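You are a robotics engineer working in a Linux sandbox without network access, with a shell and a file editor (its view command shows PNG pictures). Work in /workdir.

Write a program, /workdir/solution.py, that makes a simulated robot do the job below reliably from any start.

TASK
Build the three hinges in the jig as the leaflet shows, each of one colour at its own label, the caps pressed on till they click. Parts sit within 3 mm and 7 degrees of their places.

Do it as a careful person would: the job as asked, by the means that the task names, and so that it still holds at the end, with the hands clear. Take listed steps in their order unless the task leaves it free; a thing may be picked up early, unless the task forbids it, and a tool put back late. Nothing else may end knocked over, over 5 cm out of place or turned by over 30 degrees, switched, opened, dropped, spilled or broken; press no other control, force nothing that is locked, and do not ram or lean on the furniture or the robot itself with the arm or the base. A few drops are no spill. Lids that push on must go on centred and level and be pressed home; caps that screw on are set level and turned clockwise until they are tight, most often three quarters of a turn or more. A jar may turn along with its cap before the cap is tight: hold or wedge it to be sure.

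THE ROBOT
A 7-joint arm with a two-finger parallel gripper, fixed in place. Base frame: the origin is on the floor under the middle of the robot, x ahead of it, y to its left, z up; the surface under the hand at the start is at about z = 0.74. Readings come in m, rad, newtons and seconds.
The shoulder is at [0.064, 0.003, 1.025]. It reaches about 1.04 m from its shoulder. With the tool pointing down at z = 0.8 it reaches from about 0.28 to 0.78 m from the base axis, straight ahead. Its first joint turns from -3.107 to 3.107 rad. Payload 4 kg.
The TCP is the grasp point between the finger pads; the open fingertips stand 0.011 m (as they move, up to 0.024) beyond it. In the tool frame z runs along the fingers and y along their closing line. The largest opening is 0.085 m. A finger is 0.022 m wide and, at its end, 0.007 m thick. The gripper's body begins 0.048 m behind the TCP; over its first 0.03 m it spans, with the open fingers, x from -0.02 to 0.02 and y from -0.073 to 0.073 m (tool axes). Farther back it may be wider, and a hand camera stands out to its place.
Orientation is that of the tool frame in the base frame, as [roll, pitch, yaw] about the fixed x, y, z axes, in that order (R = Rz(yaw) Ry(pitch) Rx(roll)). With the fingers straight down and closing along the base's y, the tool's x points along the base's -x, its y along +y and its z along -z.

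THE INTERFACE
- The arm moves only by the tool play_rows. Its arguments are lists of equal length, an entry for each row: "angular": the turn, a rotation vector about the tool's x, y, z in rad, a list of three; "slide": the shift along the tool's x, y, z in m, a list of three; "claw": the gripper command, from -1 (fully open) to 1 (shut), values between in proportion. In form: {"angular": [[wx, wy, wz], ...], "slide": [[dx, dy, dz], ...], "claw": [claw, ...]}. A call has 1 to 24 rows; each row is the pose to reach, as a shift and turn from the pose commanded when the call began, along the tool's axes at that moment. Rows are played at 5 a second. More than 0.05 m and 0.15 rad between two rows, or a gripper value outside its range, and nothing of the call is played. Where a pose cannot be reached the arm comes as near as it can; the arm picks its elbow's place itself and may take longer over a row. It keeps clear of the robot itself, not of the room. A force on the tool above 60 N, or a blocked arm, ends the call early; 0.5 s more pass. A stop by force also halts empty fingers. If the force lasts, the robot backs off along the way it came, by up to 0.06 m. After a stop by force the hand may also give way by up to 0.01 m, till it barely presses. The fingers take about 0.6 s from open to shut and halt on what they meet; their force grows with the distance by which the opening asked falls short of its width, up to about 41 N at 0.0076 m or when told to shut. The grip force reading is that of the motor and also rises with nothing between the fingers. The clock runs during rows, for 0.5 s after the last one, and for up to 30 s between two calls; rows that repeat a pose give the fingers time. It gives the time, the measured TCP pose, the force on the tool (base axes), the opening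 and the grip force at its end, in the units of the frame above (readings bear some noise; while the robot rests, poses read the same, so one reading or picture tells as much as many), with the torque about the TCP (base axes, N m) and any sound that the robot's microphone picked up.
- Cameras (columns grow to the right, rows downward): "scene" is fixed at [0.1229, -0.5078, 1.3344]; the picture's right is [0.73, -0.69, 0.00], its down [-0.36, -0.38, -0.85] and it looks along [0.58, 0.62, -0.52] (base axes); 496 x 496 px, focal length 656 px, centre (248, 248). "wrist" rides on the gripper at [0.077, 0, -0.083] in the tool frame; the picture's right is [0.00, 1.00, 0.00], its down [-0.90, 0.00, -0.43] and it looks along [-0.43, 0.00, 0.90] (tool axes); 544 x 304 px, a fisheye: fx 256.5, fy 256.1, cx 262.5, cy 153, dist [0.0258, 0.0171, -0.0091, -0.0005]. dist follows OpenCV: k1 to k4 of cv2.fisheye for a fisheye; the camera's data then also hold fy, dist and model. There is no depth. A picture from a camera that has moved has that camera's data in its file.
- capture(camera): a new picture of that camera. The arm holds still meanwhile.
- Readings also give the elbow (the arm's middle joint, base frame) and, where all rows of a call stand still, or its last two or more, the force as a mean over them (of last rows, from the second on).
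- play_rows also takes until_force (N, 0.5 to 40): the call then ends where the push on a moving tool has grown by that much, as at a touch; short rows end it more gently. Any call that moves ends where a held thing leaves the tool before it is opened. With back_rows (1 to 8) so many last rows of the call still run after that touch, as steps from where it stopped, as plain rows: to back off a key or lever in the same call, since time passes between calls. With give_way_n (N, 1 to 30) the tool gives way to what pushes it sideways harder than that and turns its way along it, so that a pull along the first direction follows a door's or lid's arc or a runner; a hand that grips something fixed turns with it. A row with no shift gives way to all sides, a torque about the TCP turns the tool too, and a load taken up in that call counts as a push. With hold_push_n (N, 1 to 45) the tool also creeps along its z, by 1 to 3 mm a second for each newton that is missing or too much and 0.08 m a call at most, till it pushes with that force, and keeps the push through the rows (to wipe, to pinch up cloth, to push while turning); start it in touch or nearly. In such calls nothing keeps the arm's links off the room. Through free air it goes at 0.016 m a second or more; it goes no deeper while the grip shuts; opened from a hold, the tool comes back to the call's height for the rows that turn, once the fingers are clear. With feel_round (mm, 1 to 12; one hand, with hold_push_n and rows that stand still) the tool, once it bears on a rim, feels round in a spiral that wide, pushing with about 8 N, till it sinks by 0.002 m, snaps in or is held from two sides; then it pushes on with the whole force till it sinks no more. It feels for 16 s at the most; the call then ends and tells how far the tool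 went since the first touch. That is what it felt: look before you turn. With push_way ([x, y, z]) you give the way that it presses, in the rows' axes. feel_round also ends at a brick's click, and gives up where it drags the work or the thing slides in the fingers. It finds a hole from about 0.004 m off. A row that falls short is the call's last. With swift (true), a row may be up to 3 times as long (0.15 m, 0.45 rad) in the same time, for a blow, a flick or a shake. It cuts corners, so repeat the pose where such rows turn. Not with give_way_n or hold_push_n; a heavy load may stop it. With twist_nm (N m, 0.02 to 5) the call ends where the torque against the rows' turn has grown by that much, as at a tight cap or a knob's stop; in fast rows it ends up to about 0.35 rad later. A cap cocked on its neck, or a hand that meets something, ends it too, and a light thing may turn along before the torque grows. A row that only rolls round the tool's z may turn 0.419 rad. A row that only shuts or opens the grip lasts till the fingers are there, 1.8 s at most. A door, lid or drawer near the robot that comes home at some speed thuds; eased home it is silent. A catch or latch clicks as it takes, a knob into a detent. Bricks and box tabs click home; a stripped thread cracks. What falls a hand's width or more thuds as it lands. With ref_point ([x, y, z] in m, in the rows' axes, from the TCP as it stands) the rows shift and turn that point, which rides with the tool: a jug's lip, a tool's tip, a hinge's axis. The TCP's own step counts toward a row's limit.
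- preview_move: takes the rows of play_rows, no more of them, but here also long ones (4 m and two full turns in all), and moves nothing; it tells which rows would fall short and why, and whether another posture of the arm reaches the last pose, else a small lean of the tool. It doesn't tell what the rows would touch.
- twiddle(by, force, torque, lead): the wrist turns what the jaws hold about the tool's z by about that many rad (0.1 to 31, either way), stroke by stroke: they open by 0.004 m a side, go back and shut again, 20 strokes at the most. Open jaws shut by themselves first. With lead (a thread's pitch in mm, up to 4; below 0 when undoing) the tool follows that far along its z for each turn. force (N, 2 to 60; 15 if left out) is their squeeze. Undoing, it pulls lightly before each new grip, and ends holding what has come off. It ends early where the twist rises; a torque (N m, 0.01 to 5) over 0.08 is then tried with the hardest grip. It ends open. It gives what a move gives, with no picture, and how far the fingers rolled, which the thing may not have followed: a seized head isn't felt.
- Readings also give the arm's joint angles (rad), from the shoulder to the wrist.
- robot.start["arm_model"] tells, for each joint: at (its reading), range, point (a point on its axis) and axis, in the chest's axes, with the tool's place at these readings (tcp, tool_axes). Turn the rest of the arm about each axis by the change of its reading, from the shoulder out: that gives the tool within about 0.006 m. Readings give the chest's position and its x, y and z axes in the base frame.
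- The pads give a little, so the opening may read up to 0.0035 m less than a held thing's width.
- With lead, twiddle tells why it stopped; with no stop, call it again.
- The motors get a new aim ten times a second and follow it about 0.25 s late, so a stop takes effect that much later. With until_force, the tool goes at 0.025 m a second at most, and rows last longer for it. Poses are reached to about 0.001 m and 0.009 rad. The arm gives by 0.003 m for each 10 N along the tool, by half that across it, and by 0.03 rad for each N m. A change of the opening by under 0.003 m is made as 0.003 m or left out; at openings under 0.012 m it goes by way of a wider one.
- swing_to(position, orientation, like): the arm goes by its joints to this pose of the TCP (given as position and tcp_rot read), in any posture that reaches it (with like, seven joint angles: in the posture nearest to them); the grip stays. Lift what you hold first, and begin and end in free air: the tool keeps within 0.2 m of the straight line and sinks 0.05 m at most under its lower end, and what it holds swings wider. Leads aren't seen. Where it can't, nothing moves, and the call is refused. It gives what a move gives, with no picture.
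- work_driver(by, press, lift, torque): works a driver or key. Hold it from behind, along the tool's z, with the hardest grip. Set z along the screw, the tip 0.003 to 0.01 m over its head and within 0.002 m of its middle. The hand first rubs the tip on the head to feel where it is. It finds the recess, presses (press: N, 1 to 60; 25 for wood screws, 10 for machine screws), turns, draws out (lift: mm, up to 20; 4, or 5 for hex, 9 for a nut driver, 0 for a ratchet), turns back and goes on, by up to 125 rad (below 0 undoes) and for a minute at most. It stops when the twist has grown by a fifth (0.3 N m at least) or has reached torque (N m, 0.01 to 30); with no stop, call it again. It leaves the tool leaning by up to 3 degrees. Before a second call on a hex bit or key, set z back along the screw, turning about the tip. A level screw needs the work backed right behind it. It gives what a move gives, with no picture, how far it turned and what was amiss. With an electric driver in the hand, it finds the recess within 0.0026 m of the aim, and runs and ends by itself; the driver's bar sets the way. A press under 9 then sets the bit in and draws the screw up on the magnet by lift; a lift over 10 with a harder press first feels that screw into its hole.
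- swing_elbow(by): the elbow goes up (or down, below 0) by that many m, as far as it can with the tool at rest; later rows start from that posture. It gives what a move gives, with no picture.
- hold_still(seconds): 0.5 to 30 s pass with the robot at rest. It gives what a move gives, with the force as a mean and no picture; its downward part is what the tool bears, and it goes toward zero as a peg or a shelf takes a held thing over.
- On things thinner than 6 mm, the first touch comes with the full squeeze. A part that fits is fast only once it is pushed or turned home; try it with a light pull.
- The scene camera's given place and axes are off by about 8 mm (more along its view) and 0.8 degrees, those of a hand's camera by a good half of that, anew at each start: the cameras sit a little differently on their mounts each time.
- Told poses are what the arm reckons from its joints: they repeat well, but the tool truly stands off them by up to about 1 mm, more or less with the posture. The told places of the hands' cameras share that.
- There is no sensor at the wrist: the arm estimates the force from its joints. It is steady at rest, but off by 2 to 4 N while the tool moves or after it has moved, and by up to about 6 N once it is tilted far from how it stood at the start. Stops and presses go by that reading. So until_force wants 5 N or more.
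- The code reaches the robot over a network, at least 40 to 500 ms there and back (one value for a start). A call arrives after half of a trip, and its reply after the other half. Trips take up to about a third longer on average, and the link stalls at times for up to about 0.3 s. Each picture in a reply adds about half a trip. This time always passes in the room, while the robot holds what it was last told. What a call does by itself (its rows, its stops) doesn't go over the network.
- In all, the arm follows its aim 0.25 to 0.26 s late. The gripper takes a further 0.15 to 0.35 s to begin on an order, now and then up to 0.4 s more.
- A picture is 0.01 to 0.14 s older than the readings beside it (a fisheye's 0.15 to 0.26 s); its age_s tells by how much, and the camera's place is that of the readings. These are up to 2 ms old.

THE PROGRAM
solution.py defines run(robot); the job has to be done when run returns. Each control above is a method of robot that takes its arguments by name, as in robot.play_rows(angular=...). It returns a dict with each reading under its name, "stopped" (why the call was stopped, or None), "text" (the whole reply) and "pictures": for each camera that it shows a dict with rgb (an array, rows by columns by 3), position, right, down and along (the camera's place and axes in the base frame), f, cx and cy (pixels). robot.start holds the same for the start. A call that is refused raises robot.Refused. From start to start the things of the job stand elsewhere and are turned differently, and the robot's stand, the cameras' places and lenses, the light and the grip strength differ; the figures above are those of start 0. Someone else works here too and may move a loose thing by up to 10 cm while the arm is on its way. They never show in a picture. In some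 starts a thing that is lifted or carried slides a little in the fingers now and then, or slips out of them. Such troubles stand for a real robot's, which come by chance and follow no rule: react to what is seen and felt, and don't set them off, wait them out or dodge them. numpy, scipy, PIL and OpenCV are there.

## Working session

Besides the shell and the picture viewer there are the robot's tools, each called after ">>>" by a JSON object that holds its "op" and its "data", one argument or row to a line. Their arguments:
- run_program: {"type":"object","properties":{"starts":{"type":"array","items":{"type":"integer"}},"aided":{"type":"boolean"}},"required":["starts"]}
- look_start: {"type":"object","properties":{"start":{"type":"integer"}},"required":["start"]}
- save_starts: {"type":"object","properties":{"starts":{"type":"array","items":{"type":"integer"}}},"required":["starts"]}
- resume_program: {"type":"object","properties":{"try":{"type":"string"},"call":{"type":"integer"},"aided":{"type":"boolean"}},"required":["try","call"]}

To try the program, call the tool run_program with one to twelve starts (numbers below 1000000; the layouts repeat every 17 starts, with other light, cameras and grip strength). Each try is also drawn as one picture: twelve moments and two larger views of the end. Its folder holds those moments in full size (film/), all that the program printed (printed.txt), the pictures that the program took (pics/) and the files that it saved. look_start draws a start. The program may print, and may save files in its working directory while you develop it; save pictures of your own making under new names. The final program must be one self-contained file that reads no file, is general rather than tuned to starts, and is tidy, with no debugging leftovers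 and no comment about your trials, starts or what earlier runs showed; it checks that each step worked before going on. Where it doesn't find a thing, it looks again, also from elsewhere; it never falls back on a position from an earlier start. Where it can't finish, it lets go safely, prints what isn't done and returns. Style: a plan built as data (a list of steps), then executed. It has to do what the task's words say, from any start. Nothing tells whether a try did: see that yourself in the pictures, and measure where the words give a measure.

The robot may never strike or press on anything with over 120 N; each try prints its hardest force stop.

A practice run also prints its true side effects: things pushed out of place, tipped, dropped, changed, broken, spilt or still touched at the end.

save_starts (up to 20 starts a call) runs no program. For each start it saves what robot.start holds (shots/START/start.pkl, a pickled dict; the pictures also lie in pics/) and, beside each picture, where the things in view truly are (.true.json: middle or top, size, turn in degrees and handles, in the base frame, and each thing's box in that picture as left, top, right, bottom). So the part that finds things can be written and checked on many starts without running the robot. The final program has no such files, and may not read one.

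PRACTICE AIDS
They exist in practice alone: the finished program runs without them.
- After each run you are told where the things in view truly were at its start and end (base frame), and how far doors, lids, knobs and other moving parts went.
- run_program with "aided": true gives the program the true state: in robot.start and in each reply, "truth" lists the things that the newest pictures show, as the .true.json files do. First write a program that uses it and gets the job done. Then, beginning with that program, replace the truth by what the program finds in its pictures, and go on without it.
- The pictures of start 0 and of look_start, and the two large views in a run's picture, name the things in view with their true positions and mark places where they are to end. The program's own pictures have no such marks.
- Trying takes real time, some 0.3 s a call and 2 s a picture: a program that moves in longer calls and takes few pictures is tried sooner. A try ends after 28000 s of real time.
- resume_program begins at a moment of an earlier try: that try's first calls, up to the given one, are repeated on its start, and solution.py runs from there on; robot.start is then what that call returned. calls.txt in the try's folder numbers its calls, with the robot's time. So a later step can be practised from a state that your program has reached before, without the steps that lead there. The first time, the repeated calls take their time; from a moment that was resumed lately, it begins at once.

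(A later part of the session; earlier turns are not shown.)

```bash
cd /workdir; cat src/e_bench.py
```

```text
# ---------------------------------------------------------------- the bench

HINGES = range(len(POCKETS))
COLOURED = LEAVES + ('cap',)
# The share of its edges that has to show. Shiny round parts mirror the floor and show few.
LEAST_SHARE = {'square leaf': 0.33, 'round leaf': 0.33, 'pin': 0.29, 'washer': 0.4, 'cap': 0.2, 'cap holder': 0.5}
LEAFLET_LEAN = turn('x', -0.47)
CLUTTER_HEIGHT = 35.0

# A place is where a part is let go: how deep it goes in, and into or onto which host.
Place = namedtuple('Place', 'pose depth host', defaults=(0.0, None))
# Where each kind of part sits over the floor of its pocket, how far it slides to
# get there, on which kind of part, and from how high above that it is let go.
Seat = namedtuple('Seat', 'pose depth host drop')
SEATS = {
    'square leaf': Seat(shift(), 12.0, None, 0.0),
    'pin': Seat(shift(z=14), 22.0, 'square leaf', 0.0),
    'washer': Seat(shift(z=36), 31.0, 'pin', 3.5),
    'round leaf': Seat(shift(z=41) @ turn('z', PI), 26.0, 'pin', 0.0),
    'cap': Seat(shift(z=70.3), 6.7, 'round leaf', 0.0),
}


def is_blue(colours, grey):
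    red, _, blue = np.moveaxis(colours / grey, -1, 0)
    return blue > 1.35 * red


def is_green(colours, grey):
    red, green, blue = np.moveaxis(colours / grey, -1, 0)
    return green > 1.17 * np.maximum(red, blue)


def is_upright(thing):
    return thing.pose[2, 2] > math.cos(0.05)


def end_over_end(thing):
    middle = shift(z=thing.own_shape.middle[2])
    return thing.pose @ middle @ turn('x', PI) @ inv(middle)


def overlap(a, b):
    apart = norm(a.middle - b.middle)
    return apart < a.shape.radius + b.shape.radius and (
        apart < 11 or (a.distance(b.points()) < -0.3).mean() + (b.distance(a.points()) < -0.3).mean() > 0.04)


class Bench:
    """What is known of the things on the table."""

    def __init__(self):
        self.board = self.jig = self.leaflet = None
        self.parts, self.holders, self.swatches, self.clutter = [], [], [], np.zeros((0, 3))
        self.grey = None    # the colour of the table, which tells the cast of the pictures
        self.hints = []     # places that are worth a close look
        self.misses = []    # parts that the hand could not take where they seemed to be

    @property
    def slabs(self):
        return [slab for slab in (self.board, self.jig) if slab]

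    @property
    def labels(self):
        return [Thing('label', self.jig.pose @ pocket) for pocket in POCKETS]

    @property
    def scenery(self):
        return self.slabs[1:] + self.holders + self.parts

    @property
    def floors(self):
        """The heights of the table, the board and the jig."""
        return self.board.pose[2, 3] + np.array([-BOARD_THICKNESS, 0, JIG_HEIGHT])

    def floor(self, points):
        """The height of the floor under each of the points."""
        over = [(abs(moved(inv(slab.pose), points)[:, :2]) < slab.shape.bounds.high[:2]).all(1) for slab in self.slabs]
        return self.floors[np.sum(over, 0)]

    def ground(self, point):
        return point * (1, 1, 0) + self.floor(point[None]) * UP

    def placed(self, kind, hinge):
        return next((part for part in self.parts if part.placed and (part.kind, part.hinge) == (kind, hinge)), None)

    def seat(self, kind, hinge):
        """The place of a part on its hinge, if that is ready for it."""
        seat = SEATS[kind]
        host = self.placed(seat.host, hinge) if seat.host else self.jig
        if host is None or self.placed(kind, hinge):
            return None
        where = shift(z=seat.drop) @ self.jig.pose @ POCKETS[hinge] @ seat.pose
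        if seat.host:
            where[:2, 3] = moved(host.pose, host.shape.bounds.high[2] * UP)[:2]
        return Place(where, seat.depth - seat.drop, host)

    def remove(self, part):
        """The part is taken away; its holder stays."""
        self.parts.remove(part)
        if part.holder:
            self.holders.append(part.bare_holder())
        part.holder = False

    def add(self, part, where, host):
        part.pose, part.holder = where, host in self.holders
        self.parts.append(part)
        if part.holder:
            self.holders.remove(host)

    def loose(self, kind, hinge):
        parts = [part for part in self.parts if part.kind == kind and not part.placed and part.hinge in (None, hinge)]
        return min(parts, key=lambda part: part.hinge is None, default=None)

    def doubt(self, part):
        """The part counts as unknown till it has had a close look."""
        self.parts.remove(part)
        self.hints.append(part.middle)

    def miss(self, part):
        self.doubt(part)
        self.misses.append(part)

    def chart(self, views, margin, spacing):
        return Chart(views, self.board.pose, *self.board.shape.bounds.high[:2] + margin, spacing)

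    def find_board(self, chart):
        """The board's frame has x along it and y away from the robot."""
        height = self.jig.pose[2, 3] if self.jig else TABLE_HEIGHT + BOARD_THICKNESS
        colours, seen = chart.blend(height)
        blueness = (colours[..., 2] + 1) / (colours[..., 0] + 1)
        self.grey = np.median(colours[seen & (blueness <= np.median(blueness[seen]))], 0) + 1
        where, length, width = chart.rectangle(seen & is_blue(colours, self.grey), height)
        if width < 100:
            raise Trouble('the board is not in sight')
        if where[:2, 1] @ where[:2, 3] < 0:
            where = where @ turn('z', PI)
        slab = Box((-length / 2, length / 2), (-width / 2, width / 2), (-BOARD_THICKNESS, 0))
        self.board = Thing('board', where, shape=Shape([slab], spacing=20))
        # Till the leaflet is seen, the hand keeps away from the back of the board.
        self.leaflet = Thing('leaflet', where @ shift(0, width / 2 + 15, -BOARD_THICKNESS) @ LEAFLET_LEAN)

    def spot_jig(self, views):
        """The rough pose of the jig, which may be the wrong way round."""
        chart = self.chart(views, 20, 2)
        colours, seen = chart.blend(self.floors[2])
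        where, length, _ = chart.rectangle(seen & is_green(colours, self.grey), self.floors[2])
        if not 270 < length < 330:
            raise Trouble('the jig is not in sight')
        return where @ shift(z=-JIG_HEIGHT)

    def find_jig(self, rough, views):
        """Fits the jig to each view alone, and then together with the camera's mount, which it returns."""
        trials = []
        for where in yaws(rough, 2):
            singles = [Thing('jig', where) for _ in views]
            for jig, view in zip(singles, views):
                align(jig, [view], [], (18, 18, 0, 0, 0, 0))
                fit([jig], [view], [], LEVEL, (6, 5, 4, 3, 2, 1.5))
            rows = np.vstack([np.c_[np.eye(3), -view.camera[:3, :3]] for view in views])
            place, offset = np.linalg.lstsq(rows, np.ravel([jig.pose[:3, 3] for jig in singles]), None)[0].reshape(2, 3)
            jig = Thing('jig', pose(singles[0].pose[:3, :3], place))
            tried = [View(view.picture, shift(*offset), WIDEST, 6) for view in views]
            mount = shift(*offset) @ fit([jig], tried, [], LEVEL, (7, 6, 5, 4, 3, 2, 2, 1.5, 1.5), calibrate=True)
            trials.append(([evidence(jig, [view], []).share for view in tried], jig, mount))
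        shares, jig, mount = max(trials, key=lambda trial: sum(trial[0]))
        if min(shares) < 0.45:
            raise Trouble('the jig does not show clearly')
        self.jig = jig
        return mount

    def read_labels(self, views):
        swatch = lattice(np.arange(-18, 0, 2), np.arange(-29, -18, 2), [POCKET_DEPTH])
        patches = [moved(label.pose, swatch) for label in self.labels]
        self.swatches = [paint(points, best_views(points[0], views, 4)) for points in patches]

    def find_surroundings(self, views):
        """Finds the leaflet, and marks whatever else stands on the table as clutter."""
        chart = self.chart(views, 150, 3)
        colours, seen = chart.blend(self.floors[0])
        local = moved(inv(self.board.pose), chart.places)
        beside, behind = (local[..., :2] - self.board.shape.bounds.high[:2]).transpose(2, 0, 1)
        outside = (abs(local[..., :2]) - self.board.shape.bounds.high[:2]).max(2)
        off_board = seen & (outside > 8)
        tint = np.log((colours + 1) / (np.median(colours[off_board & (outside < 50)], 0) + 1))
        bright = off_board & (tint[..., 0] > 0.27)
        odd = ndimage.binary_opening(bright | off_board & (np.ptp(tint, axis=2) > 0.3), iterations=2)
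        self.clutter = chart.places[::3, ::3][odd[::3, ::3]] + self.floors[0] * UP

        sheet = chart.largest(bright & (behind > 0) & (behind < 110) & (outside == behind))
        if len(sheet):
            x, y, _ = moved(inv(self.board.pose), sheet).T
            left, right = sheet[(y + 0.12 * x).argmin()], sheet[(y - 0.12 * x).argmin()]
            foot = shift(*(left + right) / 2 + self.floors[0] * UP) @ turn('z', bearing(right - left))
            leaflet = Thing('leaflet', foot @ LEAFLET_LEAN)
            fit([leaflet], views, [], (6, 6, 0.01, 0.03, 1e-4, 0.05), (6, 4, 3, 2, 1.5), foot)
            if norm(right - left) > 300 and angle_between(foot[:3, 0], self.board.pose[:3, 0]) < 0.15:
                self.leaflet = leaflet

    def besides(self, thing):
        return [other for other in self.scenery if other is not thing]

    def blots(self, thing, views):
        others = [other for other in self.holders + self.parts if norm(other.middle - thing.middle) > 11]
        return [Blot(view, thing.middle, others + self.labels, self.slabs) for view in views]

    def refine(self, thing, views):
        """Fits a thing that rests on its floor. The yaw of a lying cap shows best in its silhouette."""
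        if thing.kind == 'cap' and not is_upright(thing):
            fit_silhouette(thing, self.blots(thing, views))
        else:
            fit([thing], views, self.scenery, RESTING)

    def settle(self, part, views):
        """Fits a part that may lean."""
        fit([part], views, self.scenery, FREE, (8, 6, 5, 4, 3, 3, 2, 2, 1.5, 1.5))
        if angle_between(part.pose[:3, 2], UP) < 0.1:
            level = turn('z', bearing(part.pose[:3, 0]))
            part.pose = shift(*part.middle) @ level @ shift(*-part.shape.middle)
        gap = (part.points()[:, 2] - self.floor(part.points())).min()
        if abs(gap) < 3:
            part.pose = shift(z=-gap) @ part.pose

    def judge(self, thing, views):
        """The evidence for a thing, less what an empty holder or a long straight edge would explain."""
        found = evidence(thing, views, self.scenery)
        if thing.holder:
            bare = evidence(thing.bare_holder(), views, self.besides(thing))
            if bare.share > 0.6 and bare.weight > found.weight:
                return Evidence(0.0, 0.0)
        if thing.kind == 'cap':
            match = blot_match(thing, self.blots(thing, views))
            return Evidence(found.share + match - 0.7, found.weight + 200 * (match - 0.92))
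        if thing.kind == 'pin' and abs(thing.pose[2, 2]) < 0.5:
            beyond = [Thing('pin', thing.pose @ shift(z=z)) for z in (-50, 50)]
            echo = max(0, *[evidence(other, views, self.scenery).share for other in beyond])
            return Evidence(found.share - echo, found.weight * (1 - echo / max(found.share, 0.1)))
        return found

    def lacks(self, kind, holder=False):
        """Whether one more thing of the kind, and its holder too, can be on the bench."""
        kinds = [thing.kind for thing in self.parts + self.holders]
        kinds += [part.kind + ' holder' for part in self.parts if part.holder]
        return all(kinds.count(name) < len(HINGES) for name in [kind] + [kind + ' holder'] * holder)

    @property
    def complete(self):
        return not any(map(self.lacks, SEATS))

    def is_vacant(self, thing):
        """Whether there is room for one more such thing where it is."""
        x, y, _ = moved(inv(self.leaflet.pose), thing.middle)
        if not self.lacks(thing.kind, thing.holder and not thing.host):
            return False
        if abs(x) < self.leaflet.shape.bounds.high[0] and y > -8:
            return False
        if sum(miss.kind == thing.kind and norm(miss.middle - thing.middle) < 5 for miss in self.misses) > 2:
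            return False
        others = [other for other in self.holders + self.parts if other.kind != thing.kind + ' holder']
        return bool(thing.host) or (self.jig.distance(thing.points()).min() > -2.5
                                    and not any(overlap(thing, other) for other in others))

    def is_plausible(self, thing, views):
        """Notes the thing's paint, and tells whether it has room and is not just a patch of the floor."""
        if not self.is_vacant(thing):
            return False
        thing.paint = paint(upper_side(thing), best_views(thing.middle, views, 4))
        return not is_blue(thing.paint, self.grey) and not is_green(thing.paint, self.grey)

    def resting(self, chart):
        """Guesses at the things that are lacking, in each way of resting, at the likeliest places of the chart."""
        guesses = []
        for rest in RESTS:
            floors = self.floors[1:2] if rest.holder else self.floors
            for floor in floors if self.lacks(rest.kind, rest.holder) else ():
                shape = Thing(rest.kind, rest.pose, rest.holder).looks
                things = (Thing(rest.kind, where, rest.holder)
                          for where in chart.matches(shape, rest.pose, floor, rest.level, rest.turns))
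                guesses += itertools.islice((thing for thing in things if self.is_vacant(thing)
                                             and (self.floor(thing.points()) == floor).mean() > 0.3), 14)
        for thing in guesses:
            self.refine(thing, best_views(thing.middle, chart.views, 4))
        return guesses

    def leaning(self, kind, place, views):
        """Guesses at a part that lies in any way near the place."""
        xs = np.arange(-24, 25, 3)
        floors = np.unique(self.floor(place + 1.8 * lattice(xs, xs, [0])))
        if kind == 'cap':
            guesses = [Thing(kind, shift(*(place - moved(where, SHAPES[kind].middle))[:2], floor) @ where)
                       for floor in floors for where in (shift(), LYING_CAP)]
            for thing in guesses:
                for reach in (16, 4):
                    fit_silhouette(thing, self.blots(thing, views), reach)
            return guesses
        heights = np.add.outer(floors, [0] if kind in LEAVES else [0, 6, 12]).ravel()
        guesses = search_around(kind, place * (1, 1, 0) + lattice(xs, xs, heights), views, self.holders + self.parts, 40)
        for thing in guesses:
            self.settle(thing, views)
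        return guesses

    def perched(self, kind, place, views):
        """Guesses at a part that has dropped into a holder or onto its seat near the place."""
        guesses = [Thing(kind, holder.pose, True, host=holder) for holder in self.holders if holder.kind == kind + ' holder']
        for seat in filter(None, (self.seat(kind, hinge) for hinge in HINGES)):
            poses = yaws(shift(z=-SEATS[kind].drop) @ seat.pose, 24 if kind == 'round leaf' else 1)
            guesses += [Thing(kind, where, host=seat.host) for where in poses]
        guesses = [thing for thing in guesses if norm((thing.middle - place)[:2]) < 30]
        for thing in guesses:
            fit([thing], views, self.scenery, (0.4, 0.4, 0.5, 0.01, 0.01, 0.15), (4, 3, 2, 1.5), thing.pose)
        return self.ranked(guesses, views, 1.4)[:1]

    def match_labels(self, new):
        """Gives a new part and the other loose ones of its kind the hinges whose labels they match, if they all do."""
        loose = [part for part in self.parts if part.kind == new.kind and not part.placed] + [new]
        free = [hinge for hinge in HINGES if not self.placed(new.kind, hinge)]
        gaps = {hinges: [colour_gap(part.paint, self.swatches[hinge]) for part, hinge in zip(loose, hinges)]
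                for hinges in itertools.permutations(free, len(loose))}
        best = min(gaps, key=lambda hinges: sum(gaps[hinges]))
        if max(gaps[best]) > 1.0:
            return False
        for part, hinge in zip(loose, best):
            part.hinge = hinge
        return True

    def ranked(self, things, views, strictness=1.0):
        """The things that the views bear out, the best attested first."""
        verdicts = [(self.judge(thing, best_views(thing.middle, views, 4)), thing) for thing in things]
        return [thing for found, thing in sorted(verdicts, key=lambda verdict: -verdict[0].weight)
                if found.share > strictness * LEAST_SHARE[thing.kind]]

    def accept(self, thing, views):
        if self.is_plausible(thing, views) and (thing.kind not in COLOURED or self.match_labels(thing)):
            (self.parts if thing.kind in SEATS else self.holders).append(thing)
            self.holders = [holder for holder in self.holders if holder is not thing.host]

    def hint_at(self, guesses, views):
        """Hints at the first few places where guesses are left over. On the plain board, faint ones count too."""
        guesses = list(filter(self.is_vacant, guesses))
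        on_board = [thing for thing in guesses if self.board.distance(thing.middle[None]) < 45]
        limit = len(self.hints) + 4
        for thing in self.ranked(guesses, views) + self.ranked(on_board, views, 0.6):
            if len(self.hints) < limit and all(norm((thing.middle - hint)[:2]) > 25 for hint in self.hints):
                self.hints.append(thing.middle)

    def find_parts(self, views, margin):
        """Takes the parts that clearly stand upright as found, and hints at the others."""
        guesses = self.resting(self.chart(views, margin, 1.3))
        for thing in self.ranked(guesses, views):
            self.accept(thing, views)
        for part in list(self.parts):
            if not is_upright(part) or not self.ranked([part], views, 1.2):
                self.doubt(part)
        self.hint_at(guesses, views)

    def recheck(self, views):
        """Forgets the loose parts that no longer show in their places."""
        loose = [part for part in self.parts if not part.placed]
        self.parts = [part for part in self.parts if part.placed] + self.ranked(loose, views)

    def changes(self, views, earlier):
        """The places where something has come since the earlier views, the plainest first."""
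        chart = self.chart([view.news(before, self.holders + self.parts) for view, before in zip(views, earlier)], 150, 2)
        scores = cv2.GaussianBlur(chart.blend(self.floors[1] + 10)[0], (0, 0), 5)
        return [chart.places[peak] for peak in peaks(scores, 21, 0.004)]

    def recognise(self, place, views):
        """Takes the part that close views show at a place as found. If it lies to one side, that is a new hint."""
        guesses, perched = self.resting(Chart(views, shift(*place), 45, 45)), []
        for kind in filter(self.lacks, SEATS):
            guesses += self.leaning(kind, place, views)
            perched += self.perched(kind, place, views)
        guesses = self.ranked(filter(self.is_vacant, guesses), views)[:12]
        guesses += [Thing(thing.kind, end_over_end(thing)) for thing in guesses if thing.kind in LEAVES]
        guesses = [thing for thing in guesses if thing.kind == 'cap' or self.judge(thing, views).weight > 15]
        for thing in perched + self.ranked(guesses, views, 1.3):
            if thing.host or norm((thing.middle - place)[:2]) < 18:
                self.accept(thing, views)
            elif thing.kind in SEATS and self.is_plausible(thing, views):
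                self.hints.insert(0, thing.middle)
                return
```

```bash
cd /workdir; cat src/f_planner.py
```

```text
# ---------------------------------------------------------------- planning

GAPE = 14.0         # how much wider than a part the fingers open
MARGIN = 4.0        # what the body of the hand keeps from things
SET_DOWN_COST = 3.0

# A pinch closes along the y axis of its frame, which is given in the part's frame.
Pinch = namedtuple('Pinch', 'frame width cost')
# A grip is the tool's pose in the part's frame.
Grasp = namedtuple('Grasp', 'grip width cost')
Move = namedtuple('Move', 'cost grasp start place', defaults=(None, None, None))


def leaf_pinches(tip, height, slope):
    """Across the knuckle; from end to end; and lengthwise, for a leaf that stands or lies on either face."""
    middle, length, lengthwise = (tip - KNUCKLE) / 2, tip + KNUCKLE, turn('z', PI / 2)
    return ([Pinch(shift(z=27) @ turn('z', skew), 2 * KNUCKLE, abs(skew)) for skew in (0, -0.24, 0.24, -0.48, 0.48)]
            + [Pinch(shift(5, 0, LEAF_HEIGHT / 2) @ turn('x', PI / 2), LEAF_HEIGHT, 0.5),
               Pinch(shift(middle, 0, height) @ lengthwise, length, 1.0)]
            + [Pinch(turn('z', face * slope) @ shift(middle, -face * 4.8, height) @ lengthwise, length, 1.5)
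               for face in (-1, 1)])


PINCHES = {
    'square leaf': leaf_pinches(44.8, 27, 0.147),
    'round leaf': leaf_pinches(39.7, 18, 0.169),
    'pin': [Pinch(shift(z=38), 7.8, 0), Pinch(shift(z=45), 7.8, 0.2), Pinch(shift(z=26.5), 7.8, 1),
            Pinch(shift(z=26.5) @ turn('x', PI / 2), 53, 2)],
    'washer': [Pinch(shift(z=3.5), 17.6, 0)],
    'cap': [Pinch(shift(z=13.8), 17.5, 0)],
}


@functools.cache
def hand_boxes(opening, margin):
    """The hand as arrays of low and high corners, all corners, and the margin that each box keeps."""
    boxes = fingers(opening) + HAND_BODY
    margins = np.array([0, 0] + [margin - 2.5] * 4 + [margin] * len(HAND_BODY))
    return (np.array([box.low for box in boxes]), np.array([box.high for box in boxes]),
            np.vstack([box.corners() for box in boxes]), margins)


def hand_gaps(points, opening, margin):
    """How far points, in the tool's frame, stay outside the hand and its margins."""
    lows, highs, _, margins = hand_boxes(round(opening, 1), margin)
    excess = np.maximum(lows - points[:, None], points[:, None] - highs)
    return (norm(np.maximum(excess, 0), axis=2) + np.minimum(excess.max(2), 0) - margins).min(1)


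@functools.cache
def grasps_of(kind):
    """Every pinch from every side, with the part deep in the pads or near a corner of them."""
    return [Grasp(pinch.frame @ turn('y', angle) @ turn('z', flip) @ shift(aside, 0, depth - fingertip(pinch.width)),
                  pinch.width, pinch.cost + 2.5 / depth + 2 / (11 - abs(aside)))
            for pinch, angle, flip, depth, aside in itertools.product(
                PINCHES[kind], np.linspace(0, 2 * PI, 44, endpoint=False), (0, PI), (2.5, 4.5, 7, 10), (0, -4, 4, -8, 8))]


class Space:
    """The room that the hand has on the bench, leaving out the part that it handles."""

    def __init__(self, bench, handled=None, margin=MARGIN):
        self.bench, self.margin = bench, margin
        clouds = [(moved(slab.pose, slab.shape.bounds.edges(None, 4)[:, :3]), 0.5) for slab in bench.slabs]
        clouds += [(thing.points(), 0.7 if thing.placed else 2.5) for thing in bench.parts if thing is not handled]
        clouds += [(holder.points(), 0.7) for holder in bench.holders]
        if handled and handled.holder:
            clouds.append((handled.bare_holder().points(), 0.7))
        clutter = bench.clutter
        for part in bench.parts:
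            clutter = clutter[norm((clutter - part.middle)[:, :2], axis=1) > part.shape.radius + 25]
        patch = lattice(np.arange(-36, 37, 12), np.arange(-36, 37, 12), [10])
        clutter = np.vstack([clutter] + [bench.ground(hint) + patch for hint in bench.hints])
        clouds += [(bench.leaflet.points(), 8.0), (clutter + CLUTTER_HEIGHT * UP, 8.0), (clutter + 15 * UP, 8.0)]
        self.points = np.vstack([points for points, _ in clouds])
        self.halos = np.concatenate([np.full(len(points), halo) for points, halo in clouds])

    def crowding(self, tool, opening):
        """0 where the hand is well clear, up to 1 where it only just fits, and infinite where it does not."""
        _, _, corners, margins = hand_boxes(round(opening, 1), self.margin)
        corners = moved(tool, corners)
        if (corners[:, 2] - np.repeat(margins, 8) < self.bench.floor(corners) - 0.4).any():
            return math.inf
        points = moved(inv(tool), self.points)
        near = (abs(points[:, 0] - 18) < 98) & (abs(points[:, 1]) < 93) & (points[:, 2] < 45)
        gaps = hand_gaps(points[near], opening, self.margin) - self.halos[near]
        if gaps.min(initial=1) < 0:
            return math.inf
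        return 1 - gaps[self.halos[near] > 1].min(initial=10) / 10

    def lets_pass(self, tool, opening, load=None):
        """Whether the hand, with some play, and the thing that it carries are clear of everything."""
        if load:
            points = load.points()
            near = norm(self.points - load.middle, axis=1) < load.shape.radius + 20
            if (points[:, 2] < self.bench.floor(points) + 8).any() or (load.distance(self.points[near]) < 8).any():
                return False
        return self.crowding(tool, opening) < 0.7 and self.crowding(shift(z=-10) @ tool, opening) < math.inf

    def free_spots(self, near, count):
        """Level spots with much room around them, at an easy reach."""
        length, width, _ = self.bench.board.shape.bounds.high
        spots = moved(self.bench.board.pose, lattice(np.arange(-length, length, 20), np.arange(-width - 70, width, 20), [0]))
        spots[:, 2] = self.bench.floor(spots)
        tree = KDTree(self.points[:, :2])
        room, tall_room = tree.query(spots[:, :2])[0], KDTree(self.points[self.halos > 0.6, :2]).query(spots[:, :2])[0]
        costs = (abs(norm(spots[:, :2], axis=1) - 520) + 0.1 * norm(spots - near, axis=1) - np.minimum(tall_room, 150)
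                 + 1e3 * (room < 45) + 1e3 * (spots[:, 2] > self.bench.floors[1]))
        chosen = []
        for spot in spots[costs.argsort()]:
            if all(norm(spot - other) > 90 for other in chosen):
                chosen.append(spot)
        return [shift(*spot) for spot in chosen[:count]]


class Station:
    """The ways to hold a part at one of some places, worked out as they are asked for."""

    def __init__(self, planner, places, care=1.0):
        self.planner, self.places, self.known = planner, places, {}
        upward = np.einsum('pi,gij->gpj', [place.pose[2] for place in places], planner.grips)
        pitch, roll = np.arccos(np.clip(-upward[..., 2], -1, 1)), abs(upward[..., 1])
        self.bounds = np.where((pitch < 1.1) & (roll < 0.35), care * pitch ** 2 + 20 * roll ** 2, math.inf)

    def best(self, index):
        """The least cost of a grasp here, and the place for it."""
        if index not in self.known:
            self.known[index] = self.work_out(self.planner.grasps[index], self.bounds[index])
        return self.known[index]

    def work_out(self, grasp, bounds):
        arm, space = self.planner.arm, self.planner.space
        options = [(bound + arm.strain(place.pose @ grasp.grip), place)
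                   for bound, place in zip(bounds, self.places) if bound < math.inf]
        best = math.inf, None
        for cost, place in sorted(options, key=lambda option: option[0]):
            tool, wide = place.pose @ grasp.grip, grasp.width + GAPE
            for lift, opening in ((0, grasp.width), (0, wide), (HOVER / 2, wide), (HOVER, wide)):
                if cost < best[0]:
                    cost += space.crowding(shift(z=lift) @ tool, opening) / 2
            if cost < best[0] and arm.joints(shift(z=HOVER) @ tool) is not None:
                best = cost, place
        return best


class Planner:
    """Finds the next move of a part: to its seat, or else to where it can be gripped anew."""

    def __init__(self, arm, bench, part, margin):
        self.arm, self.bench, self.part, self.space = arm, bench, part, Space(bench, part, margin)
        self.grasps = grasps_of(part.kind)
        self.grips = np.array([grasp.grip for grasp in self.grasps])
        self.costs = np.array([grasp.cost for grasp in self.grasps])

    def alike(self, place):
        """The places that are the same to the part: a turned part may face any way."""
        return [place._replace(pose=where) for where in yaws(place.pose, 1 if self.part.kind in LEAVES else 24)]

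    def fits_in_hand(self, grasp):
        return hand_gaps(moved(inv(grasp.grip), self.part.own_shape.skin), grasp.width + 0.8, 2.5).min() > 0

    def link(self, start, end, limit=math.inf):
        """The cheapest move from one station to another."""
        leaving, arriving = self.costs + start.bounds.min(1), end.bounds.min(1)
        best = Move(limit)
        for index in (leaving + arriving).argsort():
            if leaving[index] + arriving[index] >= best.cost:
                break
            cost, source = start.best(index)
            cost += self.costs[index]
            if cost + arriving[index] < best.cost:
                extra, place = end.best(index)
                if cost + extra < best.cost and self.fits_in_hand(self.grasps[index]):
                    best = Move(cost + extra, self.grasps[index], source.pose, place)
        return best

    def set_downs(self):
        """Where the part can be stood up, and where it can be laid down."""
        kind = self.part.kind
        spots = [where for spot in self.space.free_spots(self.part.middle, 2) for where in yaws(spot, 12)]
        stands = [Place(spot) for spot in spots]
        if kind in ('pin', 'cap'):
            stands = [Place(holder.pose, holder.shape.bounds.high[2], holder)
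                      for holder in self.bench.holders if holder.kind == kind + ' holder']
        lying = [Thing(kind, spot @ rest.pose) for rest in RESTS for spot in spots
                 if rest.kind == kind and rest.pose[2, 2] < 0.5]
        return [stands, [Place(where) for thing in lying for where in (thing.pose, end_over_end(thing))]]

    def next_move(self, seat):
        """A part that stands heads for its seat; a fallen one is stood up first."""
        poses = [self.part.pose] + [end_over_end(self.part)] * (self.part.kind == 'pin' and not self.part.holder)
        start = Station(self, [place for where in poses for place in self.alike(Place(where))])
        stands = is_upright(self.part)
        goals, *detours = filter(None, [[seat] if stands else [], *self.set_downs()])
        onward = Station(self, [other for place in goals for other in self.alike(place)], care=4 if stands else 1)
        best = self.link(start, onward)
        for count, places in enumerate(detours, 1):
            toll = count * SET_DOWN_COST
            if best.cost < toll + 1:
                break
            for place in places:
                halt = Station(self, self.alike(place))
                first = self.link(start, halt, best.cost - toll)
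                second = self.link(halt, onward, best.cost - toll - first.cost) if first.grasp else first
                if second.grasp:
                    best = first._replace(cost=first.cost + second.cost + toll)
            onward = Station(self, [other for place in places for other in self.alike(place)])
        return best


def plan_move(arm, bench, part, seat=None):
    for margin in (MARGIN, MARGIN / 2, 0):
        move = Planner(arm, bench, part, margin).next_move(seat)
        if move.grasp:
            break
    return move
```

```bash
cd /workdir; cat src/g_job.py
```

```text
# ---------------------------------------------------------------- the job

# The rounds of the camera over the board: the lines that it follows, its heading
# against the board's y axis, and how far around the board it searches.
Sweep = namedtuple('Sweep', 'lines heading margin')
SWEEPS = [Sweep((-130, 50), 0.0, 110), Sweep((-240, -70, 90), 0.6, 200), Sweep((-280, -130, 20, 120), -0.6, 250)]
TRUE_ENOUGH = 0.06      # how far a leaf may be turned from its place
TRIES = 10              # how often a part may meet a rim before it is gripped anew
CLOSE_LOOKS = 9         # how many hints are followed before the camera goes round again
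STRAIGHT_DOWN = 0.44    # the pitch of the hand at which its camera looks straight down
# By how much a slipped pose in the fingers has to match the picture better than the old one.
SLIP_SHOWS = {'square leaf': -0.01, 'round leaf': -0.01, 'pin': 0.08, 'washer': 0.12, 'cap': 0.12}
DETOURS = [(0, 0), (30, 0), (60, 0), (60, 50), (100, 0), (100, 70), (140, 40), (140, 140), (180, 240)]


class Builder:
    """Carries out the steps of the plan. A step that does not work raises Trouble."""

    def __init__(self, robot):
        self.robot, self.arm, self.bench = robot, Arm(robot), Bench()
        self.mount = None                       # how the camera sits, once that is measured
        self.first_views = []                   # the bench as it was at the start
        self.held = self.grip = None            # the part in the hand, and the tool's pose in its frame

    # ------------------------------------------------ moving and looking

    def carried(self, tool):
        return self.held and Thing(self.held.kind, tool @ inv(self.grip))

    def check_hold(self):
        if self.held and self.arm.reply['stopped']:
            self.arm.rest()
        if self.held and self.arm.opening < 4:
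            lost, self.held = self.carried(self.arm.at), None
            self.bench.hints.append(lost.middle)
            raise Trouble(f'the {lost.kind} slipped out of the hand')

    def expect(self, arrived, complaint):
        """Raises Trouble if the part has left the hand or a move has not arrived."""
        self.check_hold()
        if not arrived:
            raise Trouble(complaint)

    def way_to(self, goal):
        """Stretches of a path in joint space, raised and drawn in as far as it takes to be clear."""
        arm, space = self.arm, Space(self.bench, self.held)

        def stretch(a, b):
            return lambda t: arm.tool_at(a + t * (b - a))

        def blocked(path):
            count = math.ceil(norm(path(1)[:3, 3] - path(0)[:3, 3]) / 12) + 8
            return sum(not space.lets_pass(tool, arm.opening, self.carried(tool))
                       for tool in map(path, np.linspace(0, 1, count)))

        ways = []
        for lift, pull in DETOURS:
            raised = [shift(*-pull * unit(end[:3, 3] * (1, 1, 0)) + lift * UP) @ end for end in (arm.aim, goal)]
            stops = [arm.joints(arm.aim, PI)] + [arm.joints(tool, 0.15) for tool in raised + [goal]]
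            if all(stop is not None for stop in stops):
                paths = [stretch(a, b) for a, b in zip(stops, stops[1:]) if norm(a - b) > 1e-4]
                ways.append((sum(map(blocked, paths)), paths))
                if not ways[-1][0]:
                    break
        return min(ways, key=lambda way: way[0], default=(0, None))

    def travel(self, goal):
        self.arm.unwind(self.home)
        tight, paths = self.way_to(goal)
        self.expect(paths is not None, 'there is no way for the hand')
        for path in paths:
            self.expect(self.arm.follow(path, 30, **({'until_force': 2 * TOUCH} if tight else {})),
                        'the arm was stopped on its way')
        self.arm.lift_elbow()

    def look(self):
        self.expect(self.arm.rest(), 'the arm does not come to rest')
        picture = self.robot.capture(camera='wrist')['pictures']['wrist']
        return self.view_of(picture, self.arm.opening)

    def view_of(self, picture, opening):
        if self.mount is None:
            return View(picture, np.eye(4), opening, 6)
        view = View(picture, self.mount, opening, 1.5)
        view.mute(self.bench.jig, self.bench.labels)
        return view

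    def look_at(self, target, distance, attitudes):
        """Takes pictures of the target, each with the hand near a heading and a pitch, and no two of them alike."""
        views, space = [], Space(self.bench)
        for heading, pitch in attitudes:
            sight, options = (pointing(self.outward + heading, pitch) @ CAMERA)[:3, 2], []
            for swerve, tilt, back in lattice(np.radians(range(-180, 180, 15)), np.radians(range(-25, 60, 10)), (0, 50)):
                hand = pointing(self.outward + heading + swerve, tilt)
                along, eye = (hand @ CAMERA)[:3, 2:].T
                tool = shift(*target - (distance + back) * along - eye) @ hand
                sameness = sum(max(0.4 - angle_between(along, view.camera[:3, 2]), 0) for view in views)
                cost = 4 * angle_between(along, sight) + abs(swerve) + back / 50 + 10 * sameness + self.arm.strain(tool)
                options.append((cost, tool))
            for cost, tool in sorted(options, key=lambda option: option[0]):
                if cost < math.inf and space.lets_pass(shift(z=-10) @ tool, self.arm.opening):
                    self.travel(tool)
                    views.append(self.look())
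                    break
        return views

    @property
    def outward(self):
        return bearing(self.bench.board.pose[:3, 1])

    @property
    def home(self):
        shoulder = self.arm.shoulder
        return shift(*shoulder) @ turn('z', bearing(self.bench.board.pose[:3, 3] - shoulder)) @ shift(420) @ pointing(0, 0)

    def sweep(self, sweep):
        self.arm.grip(WIDEST)
        length = self.bench.board.shape.bounds.high[0] + sweep.margin - 175
        xs, views = spread(-length, length, 160), []
        for y in sweep.lines:
            for x in xs:
                views += self.look_at(moved(self.bench.board.pose, (x, y, 0)), 280, [(sweep.heading, STRAIGHT_DOWN)])
            xs = xs[::-1]
        return views

    # ------------------------------------------------ finding things

    def survey(self):
        """Finds the board, the jig and the parts, and measures how the camera sits on the hand."""
        bench = self.bench
        scene = self.robot.capture(camera='scene') if bench.board else self.robot.start
        bench.find_board(Chart([View(scene['pictures']['scene'])], shift(400), 700, 1100, 4))
        self.arm.swing(self.home)
        views = self.sweep(SWEEPS[0])
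        bench.find_board(bench.chart(views, 140, 2))

        rough = bench.spot_jig(views)
        target = (moved(rough, JIG_HEIGHT * UP) + moved(bench.board.pose, (0, -70, 10))) / 2
        close = self.look_at(target, 215, [(1, 0.1), (2.1, -0.1), (-1, 0.1), (-2.1, -0.1), (0, 0.7)])
        self.mount = bench.find_jig(rough, best_views(target, views, 2) + close)

        self.first_views, close = ([self.view_of(view.picture, WIDEST) for view in group] for group in (views, close))
        bench.find_board(bench.chart(self.first_views, 140, 2))
        bench.read_labels(self.first_views + close)
        bench.find_surroundings(self.first_views)
        bench.find_parts(self.first_views + close, SWEEPS[0].margin)

    def follow_hints(self):
        """Looks closely at the hinted places, from above and from three sides, till all parts are known."""
        bench = self.bench
        for _ in range(CLOSE_LOOKS):
            if bench.complete or not bench.hints:
                break
            place = bench.ground(bench.hints[0]) + 12 * UP
            self.arm.grip(WIDEST)
            views = self.look_at(place, 175, [(0, STRAIGHT_DOWN), (-1.2, -0.15), (0.6, -0.15), (2.5, -0.1)])
            bench.hints = [hint for hint in bench.hints if norm((hint - place)[:2]) > 15]
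            bench.recognise(place, views)
        bench.hints = []

    def search(self, sweep):
        """Goes round for hints. The first round repeats that of the survey, and looks for what has changed."""
        bench, views, changes = self.bench, [], []
        if sweep is SWEEPS[0]:
            self.arm.grip(WIDEST)
            for earlier in self.first_views:
                self.travel(earlier.tool)
                views.append(self.look())
            bench.recheck(views)
            changes = bench.changes(views, self.first_views)
        else:
            views = self.sweep(sweep)
        bench.hint_at(bench.resting(bench.chart(views, sweep.margin, 1.3)), views)
        bench.hints[1:1] = changes[:3]

    def find(self, kind, hinge):
        """The loose part for a hinge. Any missing part is searched for, and this one further and further round."""
        for sweep in [None] + SWEEPS:
            if sweep:
                self.search(sweep)
            self.follow_hints()
            if self.bench.loose(kind, hinge) and (sweep or self.bench.complete):
                return self.bench.loose(kind, hinge)
        raise Trouble(f'no {kind} is to be found')

    def confirm(self, part, view, strictness):
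        if not self.bench.ranked([part], [view], strictness):
            self.bench.doubt(part)
            raise Trouble(f'the {part.kind} is not where it should be')

    def locate(self, part, view):
        if part.kind != 'cap' or is_upright(part):
            align(part, [view], self.bench.scenery, (4, 4, 0, 0, 0, 0.09 * (part.kind in LEAVES)))
            fit([part], [view], self.bench.scenery, RESTING, (3, 3, 2, 2, 1.5))
        self.confirm(part, view, 1.0)

    def measure_grip(self, view):
        """Sees how the part sits between the fingers: nearly as it was taken, unless it has clearly slipped."""
        view = View(view.picture, self.mount, self.arm.opening, 0.3)
        kept, slipped = self.carried(view.tool), self.carried(view.tool)
        pads = view.tool @ shift(z=fingertip(self.arm.opening) - 5)
        pivot = 0.27 * (kept.shape.radius > 20)      # the tilt of a short part does not show
        swivel = 0.27 * (kept.kind in LEAVES)
        align(slipped, [view], [], (0, 0, 9, 0, pivot, swivel), pads)
        fit([slipped], [view], [], (1, 0.5, 3, 0.01, 0.006 + pivot / 3, 0.02 + swivel / 2), (4, 3, 2, 2, 1.5), pads)
        fit([kept], [view], [], (0.6, 0.4, 0.2, 0.005, 0.006, 0.02), (3, 2, 2, 1.5), pads)
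        gain = evidence(slipped, [view], []).share - evidence(kept, [view], []).share
        self.grip = inv((slipped if gain > SLIP_SHOWS[kept.kind] else kept).pose) @ view.tool

    def aim_at(self, place, view):
        """The place, shifted to where the picture shows the mouth or the tip of its host."""
        if place.host is None:
            return place.pose
        host, others = copy.copy(place.host), self.bench.besides(place.host)
        mouth, lean = place.pose @ shift(z=place.depth), 0.02 if host.placed else 1e-4
        doubt_of_height = 0.01 + 3 * norm(view.tool[:2, 2])     # it cancels out while the hand points down
        fit([host], [view], others, (1.2, 1.2, doubt_of_height, lean, lean, 0.02), (4, 3, 2, 1.5), mouth)
        x, y, _ = moved(host.pose @ inv(place.host.pose), mouth[:3, 3]) - mouth[:3, 3]
        return shift(x, y) @ place.pose

    def is_seated(self, part):
        """Looks whether a part that has been let go is down on its seat and faces the right way."""
        view, scenery = self.look(), self.bench.scenery
        upright, base = part.pose, shift(*part.pose[:3, 3])
        align(part, [view], scenery, (0, 0, 6, 0, 0, 0.18 * (part.kind in LEAVES)), base)
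        fit([part], [view], scenery, (0.4, 0.4, 1, 0.02, 0.02, 0.05), (3, 2, 2, 1.5), base)
        error = untwist(inv(upright) @ part.pose)
        self.confirm(part, view, 0.45)
        if error[2] < (2.5 if part.kind in LEAVES else 5.5) and abs(error[5]) < TRUE_ENOUGH:
            part.pose = shift(z=-error[2]) @ part.pose
            return True
        return False

    # ------------------------------------------------ handling parts

    def take_hold(self, part, grasp):
        arm = self.arm
        self.travel(shift(z=HOVER) @ part.pose @ grasp.grip)
        arm.grip(grasp.width + GAPE)
        view = self.look()
        self.locate(part, view)

        goal = part.pose @ grasp.grip @ inv(view.tool) @ arm.at
        arm.steer(goal, fingertip(grasp.width) * UP, (HOVER - 10, 12, 4, 0))
        if norm(arm.at[:3, 3] - goal[:3, 3]) < 3:
            arm.grip(0)
        if abs(arm.opening - grasp.width) > 4:
            self.bench.miss(part)
            raise Trouble(f'the fingers did not get hold of the {part.kind}')
        off_goal = (inv(goal) @ arm.at)[:3, 3]
        self.held, self.grip = part, grasp.grip @ shift(*off_goal * (1, 0, 1))      # the pads centre it along y

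    def pick(self, part, move):
        part.pose = move.start
        self.take_hold(part, move.grasp)
        self.bench.remove(part)
        self.expect(self.arm.rise(HOVER), f'the {part.kind} does not come free')

    def aim_over(self, place, side):
        """Brings the held part near its place, a little to one side, and returns the tool's pose that will seat it."""
        tool = place.pose @ self.grip
        aside = unit(tool[:3, 0] * (1, 1, 0)) * -14 + unit(tool[:3, 1] * (1, 1, 0)) * side
        self.travel(shift(*aside + (place.depth + 18) * UP) @ tool)
        view = self.look()
        self.measure_grip(view)
        return self.aim_at(place, view) @ self.grip @ inv(view.tool) @ self.arm.at

    def lower_into(self, place):
        """Slides the held part down. If it meets a rim, the camera looks again and the aim goes on along a spiral."""
        arm = self.arm
        for k in range(TRIES):
            goal, foot = self.aim_over(place, 10 + 2 * k if k % 2 == 0 else -10), inv(self.grip)[:3, 3]
            aside = turn('z', bearing(goal[:3, 0]))[:3, :2] @ (0.75 * math.cos(2.4 * k), 0.5 * math.sin(2.4 * k))
            if arm.steer(shift(*aside * math.sqrt(max(k - 1, 0))) @ goal, foot, place.depth + np.array([14, 9, 5, 2])):
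                arm.slide(shift(z=-place.depth - 3) @ arm.aim, 1.5, until_force=TOUCH)
            self.check_hold()
            left = (moved(arm.at, foot) - moved(goal, foot))[2]
            if not place.host or left < max(0.55 * place.depth, 3):
                return
            self.expect(arm.rise(place.depth + 12 - left), f'the {self.held.kind} is stuck')
        raise Trouble(f'the {self.held.kind} does not go in')

    def let_go(self):
        self.held = None
        self.arm.grip(max(self.arm.opening, 8) + GAPE)
        self.arm.rise(np.clip(TABLE_HEIGHT + 250 - self.arm.at[2, 3], 0, HOVER))

    def carry(self, part, seat=None):
        """Moves a part one stage on its way, and tells whether that has brought it home."""
        move, clicks = plan_move(self.arm, self.bench, part, seat), self.arm.clicks
        if not move.grasp:
            self.bench.miss(part)
            raise Trouble(f'the hand finds no way to take the {part.kind}')
        self.pick(part, move)
        self.lower_into(move.place)
        on_hinge = bool(seat) and move.place.host is seat.host
        if on_hinge and part.kind == 'cap' and self.arm.clicks == clicks:
            self.arm.press_till_click()
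        self.let_go()
        self.bench.add(part, shift(z=-SEATS[part.kind].drop * on_hinge) @ move.place.pose, move.place.host)
        if not is_upright(part):
            self.bench.doubt(part)
        return on_hinge and (self.arm.clicks > clicks if part.kind == 'cap' else self.is_seated(part))

    def stand_up_fallen(self):
        """Fallen parts are easier to get at while the jig is empty. What fails now is tried again in its turn."""
        tried = []
        for _ in range(2 * len(HINGES)):
            self.follow_hints()
            part = next((part for part in self.bench.parts if not is_upright(part) and part.kind not in tried), None)
            if part is None:
                return
            try:
                self.carry(part)
            except Trouble as trouble:
                print(f'left for later: {trouble}')
                tried.append(part.kind)
                self.recover()

    def mount_part(self, kind, hinge):
        """Puts a part on its hinge, by way of set-downs where it needs another grip."""
        for _ in range(5):
            part = self.find(kind, hinge)
            part.hinge = hinge
            if self.carry(part, self.bench.seat(kind, hinge)):
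                part.placed = True
                return
        raise Trouble(f'the {kind} could not be brought home')

    def set_down(self):
        """Lowers what the hand holds on a free spot, as it hangs."""
        arm, lowest = self.arm, self.carried(self.arm.aim).points()[:, 2].min()
        spot, = Space(self.bench).free_spots(arm.aim[:3, 3], 1)
        over = shift(z=arm.aim[2, 3] - lowest + 30) @ pose(arm.aim[:3, :3])
        self.travel(min((where @ over for where in yaws(spot, 24)), key=arm.strain))
        arm.slide(shift(z=-33) @ arm.aim, 3, until_force=TOUCH)
        self.bench.hints.append(self.carried(arm.at).middle)

    def recover(self):
        """Empties the hand and gets it clear of the bench."""
        with contextlib.suppress(Trouble, self.robot.Refused):
            if self.held:
                self.set_down()
        self.let_go()

    def withdraw(self):
        self.travel(self.home)


Step = namedtuple('Step', 'name action arguments')
PLAN = [
    Step('survey the bench', Builder.survey, ()),
    Step('stand fallen parts up', Builder.stand_up_fallen, ()),
    *[Step(f'put the {kind} on hinge {hinge + 1}', Builder.mount_part, (kind, hinge))
      for kind in SEATS for hinge in HINGES],
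    Step('take the hand away', Builder.withdraw, ()),
]
ATTEMPTS = 10


def run(robot):
    builder = Builder(robot)
    for index, step in enumerate(PLAN):
        for _ in range(ATTEMPTS):
            try:
                step.action(builder, *step.arguments)
                break
            except (Trouble, robot.Refused) as trouble:
                print(f'{step.name}: {trouble}')
                builder.recover()
        else:
            print('Not done:', '; '.join(step.name for step in PLAN[index:]))
            return
    print('The three hinges are built.')
```

```bash
cd /workdir; cat dev/debug.py dev/drops.py; ls dev
```

```text
import pickle as _pk, traceback as _tb, time as _time
np.set_printoptions(suppress=True, precision=2, linewidth=200)
_LOG = []; _F = None; _R = None
def _say(*a):
    print('[%d]' % _R.n, *a, file=_F, flush=True)
class _Spy:
    def __init__(s, robot): s.robot, s.start, s.Refused, s.n, s.truth = robot, robot.start, robot.Refused, 0, None
    def __getattr__(s, name):
        f = getattr(s.robot, name)
        def call(**k):
            r = f(**k); s.n += 1
            if r.get('pictures'): s.truth = r.get('truth')
            extra = [l for l in r['text'].split('\n') if any(w in l for w in ('heard', 'reach', 'short', 'stopped', 'left', 'felt', 'slip'))]
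            if (extra or r.get('stopped')) and name != 'swing_elbow': _say('   ', 'touch' if 'changed by as much' in r['text'] else [e[:90] for e in extra] or r.get('stopped'), (1e3 * np.array(r.get('position', 0))).round(1))
            _LOG.append(dict(n=s.n, call=name, args=k, reply={a: b for a, b in r.items() if a != 'pictures'}))
            return r
        return call
def _wrap(cls, name, after=None, before=None):
    f = getattr(cls, name)
    def g(self, *a, **k):
        pre = before(self, *a) if before else None
        try: r = f(self, *a, **k)
        except Trouble as e:
            _say('TROUBLE in', name, e); raise
        if after: after(self, r, pre, *a)
        return r
    setattr(cls, name, g)
def _d(a, b): return untwist(inv(a) @ b) * [1, 1, 1, 1e3, 1e3, 1e3]
def _true(part):
    if not _R.truth: return ''
    m = moved(part.pose, part.own_shape.middle)
    ts = [t for t in _R.truth if part.kind.split()[0] in t['name'] and 'centre' in t]
    if not ts: return ''
    t = min(ts, key=lambda t: norm(np.array(t['centre']) * 1e3 - m))
    return 'off %s tilt %s/%.0f' % ((m - np.array(t['centre']) * 1e3).round(1), t.get('tilt'), math.degrees(angle_between(part.pose[:3, 2], UP)))
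def _desc(T): return 'r%.0f p%.0f h%.0f' % (norm(T[:2, 3]), math.degrees(math.atan2(T[2, 0], -T[2, 2])), math.degrees(bearing(T[:3, 0])))
def _keep(tag, b, view, **k):
    _LOG.append(dict(n=_R.n, tag=tag, picture=view.picture, mount=b.mount, opening=b.arm.opening, at=b.arm.at,
                     things=[(t.kind, t.pose, t.holder) for t in b.bench.scenery], **k))
def _a_look(b, v, pre): b._view = v; _keep('look', b, v)
_wrap(Builder, 'look', _a_look)
def _plain(t): return dict(kind=t.kind, pose=t.pose, holder=t.holder, paint=t.paint, hinge=t.hinge, placed=t.placed)
def _state(b):
    n = b.bench
    return dict(n=_R.n, mount=b.mount, aim=b.arm.aim, claw=b.arm.claw, board=(n.board.pose, n.board.shape.bounds.low, n.board.shape.bounds.high), jig=n.jig.pose, leaflet=n.leaflet.pose,
                parts=[_plain(t) for t in n.parts], holders=[_plain(t) for t in n.holders], labels=n.swatches, grey=n.grey, clutter=n.clutter.astype(np.float32), model=_R.start.get('arm_model'))
def _a_survey(b, r, pre):
    _say('mount', _d(np.eye(4), b.mount), 'parts', len(b.bench.parts), 'holders', len(b.bench.holders))
_wrap(Builder, 'survey', _a_survey)
_wrap(Bench, 'find_parts', lambda b, r, pre, *a: _say('found', len(b.parts), 'hints', np.round(b.hints).tolist()))
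def _a_search(b, r, pre, sweep):
    _say('search', SWEEPS.index(sweep), 'known', len(b.bench.parts), 'hints', np.round(b.bench.hints).astype(int).tolist())
    _LOG.append(dict(n=_R.n, tag='search', since=pre, sweep=SWEEPS.index(sweep), state=_state(b)))
_wrap(Builder, 'search', _a_search, lambda b, s: _R.n)
def _b_rec(n, place, views):
    _LOG.append(dict(n=_R.n, tag='recognise', place=place, views=len(views), state=_state(_B))); return list(n.parts + n.holders), _time.time()
def _a_rec(n, r, pre, place, views):
    _say('recognise', place.round(), '%.0fs' % (_time.time() - pre[1]), ['%s%s e%.2f %s' % (p.kind, '+h' * p.holder, n.judge(p, views).share, _true(p)) for p in n.parts + n.holders if not any(p is q for q in pre[0])])
_wrap(Bench, 'recognise', _a_rec, _b_rec)
def _a_init(b, r, pre, robot):
    global _B
    _B = b
_wrap(Builder, '__init__', _a_init)
def _b_mount(b, kind, hinge):
    _say('=====', kind, hinge); _LOG.append(dict(n=_R.n, tag='state', step=(kind, hinge), state=_state(b)))
_wrap(Builder, 'mount_part', None, _b_mount)
_wrap(Builder, 'stand_up_fallen', None, lambda b: _b_mount(b, 'fallen', -1))
_wrap(Builder, 'pick', lambda b, r, pre, part, m: _say('picked w %.1f' % b.arm.opening, 'grip change', _d(m.grasp.grip, b.grip)),
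      lambda b, part, m: _say('plan c%.1f g%.1f w%.0f' % (m.cost, m.grasp.cost, m.grasp.width), _desc(m.start @ m.grasp.grip), '->', _desc(m.place.pose @ m.grasp.grip), m.place.host and m.place.host.kind))
def _a_locate(b, r, pre, part, v):
    _say('locate', (part.pose[:3, 3] - pre[:3, 3]), 'e%.2f' % b.bench.judge(part, [v]).share, _true(part)); _keep('locate', b, v, part=(part.kind, part.pose, part.holder), prior=pre)
_wrap(Builder, 'locate', _a_locate, lambda b, part, v: part.pose)
def _a_grip(b, r, pre, v):
    foot = inv(b.grip)[:3, 3] - inv(pre)[:3, 3]
    _say('in hand foot', foot, 'turn', untwist(inv(b.grip) @ pre)[3:] * 1e3, 'e%.2f' % evidence(b.carried(v.tool), [v], []).share, _true(b.carried(v.tool))); _keep('grip', b, v, part=(b.held.kind, v.tool @ inv(b.grip), False), prior=v.tool @ inv(pre))
_wrap(Builder, 'measure_grip', _a_grip, lambda b, v: b.grip)
def _a_aim(b, r, pre, place, v):
    b._goal = r @ b.grip @ inv(v.tool) @ b.arm.at; _say('host shift', r[:3, 3] - place.pose[:3, 3], 'goal', b._goal[:3, 3]); _keep('host', b, v, goal=r, prior=place.pose, host=place.host and (place.host.kind, place.host.pose))
_wrap(Builder, 'aim_at', _a_aim)
def _a_lower(b, goal, pre, place):
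    goal = b._goal
    foot = inv(b.grip)[:3, 3]
    _say('lowered: foot off', moved(b.arm.at, foot) - moved(goal, foot), 'force', b.arm.force, 'w %.1f' % b.arm.opening)
_wrap(Builder, 'lower_into', _a_lower)
_wrap(Arm, 'press_till_click', lambda a, r, pre: _say('press', a.clicks, 'moved', a.at[:3, 3] - pre[0][:3, 3], 'peak', max([o['reply']['force'][2] for o in _LOG if 'reply' in o and o['n'] > pre[1]] or [0]), 'force', a.force), lambda a: (a.at, _R.n))
def _a_check(b, r, pre, part):
    _say('seat', r, _d(pre, part.pose), 'e%.2f' % evidence(part, [b._view], b.bench.scenery).share, _true(part)); _keep('seat', b, b._view, part=(part.kind, part.pose, False), prior=pre)
_wrap(Builder, 'is_seated', _a_check, lambda b, part: part.pose)
_wrap(Builder, 'carry', None, lambda b, *a: _LOG.append(dict(n=_R.n, tag='carry', part=b.bench.parts.index(a[0]), state=_state(b))))
_wrap(Builder, 'way_to', lambda b, r, pre, g: r[0] and _say('TIGHT way', r[0], _desc(b.arm.aim), _desc(g)))
PLAN = [s._replace(action=getattr(Builder, s.action.__name__)) if s.action.__name__ != 'g' else s for s in PLAN]
_run = run
def run(robot):
    global _F, _R
    _F = open('trace.txt', 'w'); _R = _Spy(robot); t0 = _time.time()
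    try: _run(_R)
    except Exception: _say(_tb.format_exc()); print('CRASH', _tb.format_exc()[-300:])
    finally:
        _say('real time', _time.time() - t0); _pk.dump(_LOG, open('log.pkl', 'wb'))

_rng = None
_aim_over = Builder.aim_over
_drops = []
def _dropping(self, place, side):
    global _rng
    _rng = _rng or np.random.default_rng(int(abs(_R.start['position'][0] * 1e5 + _R.start['pictures']['scene']['rgb'].sum())))
    if side == 10 and place.host and place.host.kind in ('jig', 'square leaf', 'pin', 'round leaf') and _drops.count(self.held.kind) < _MAX.get(self.held.kind, 2) and _rng.random() < 0.6:
        _drops.append(self.held.kind)
        goal = shift(z=place.depth + 18) @ place.pose @ self.grip
        t = _rng.choice([0, _rng.uniform(0, 0.75)])
        where = self.arm.aim.copy(); where[:3, 3] += t * (goal - where)[:3, 3]; where[2, 3] = max(where[2, 3], self.arm.aim[2, 3]) + _rng.uniform(-10 * (t == 0), 15)
        where = where @ twist(np.r_[0, 0, 0, _rng.normal(0, 0.05, 2), 0])
        self.travel(where)
        self.arm.grip(self.arm.opening + 12); self.arm.grip(0)
        _say('FORCED DROP', self.held.kind, self.arm.at[:3, 3].round())
        self.check_hold()
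    return _aim_over(self, place, side)
Builder.aim_over = _dropping
_MAX = {'square leaf': 0}
b1.py
b2.py
b3.py
b4.py
build.sh
c1.py
c2.py
c3.py
debug.py
drops.py
ed.py
g2.py
g3.py
gs.py
lg.py
lib0.py
m1.py
m2.py
main.py
meas.py
n1.py
p1.py
p2.py
p3.py
p4.py
py
q1.py
r1.py
r2.py
sets.py
show.py
t1.py
t2.py
util.py
v1.py
v2.py
v3.py
v4.py
v5.py
v6.py
v7.py
x1.py
x2.py
y1.py
y10.py
y11.py
y2.py
y3.py
y4.py
y5.py
y6.py
y7.py
y8.py
y9.py
z1.py
z2.py
z3.py
z4.py
z5.py
z6.py
z7.py
z8.py
```

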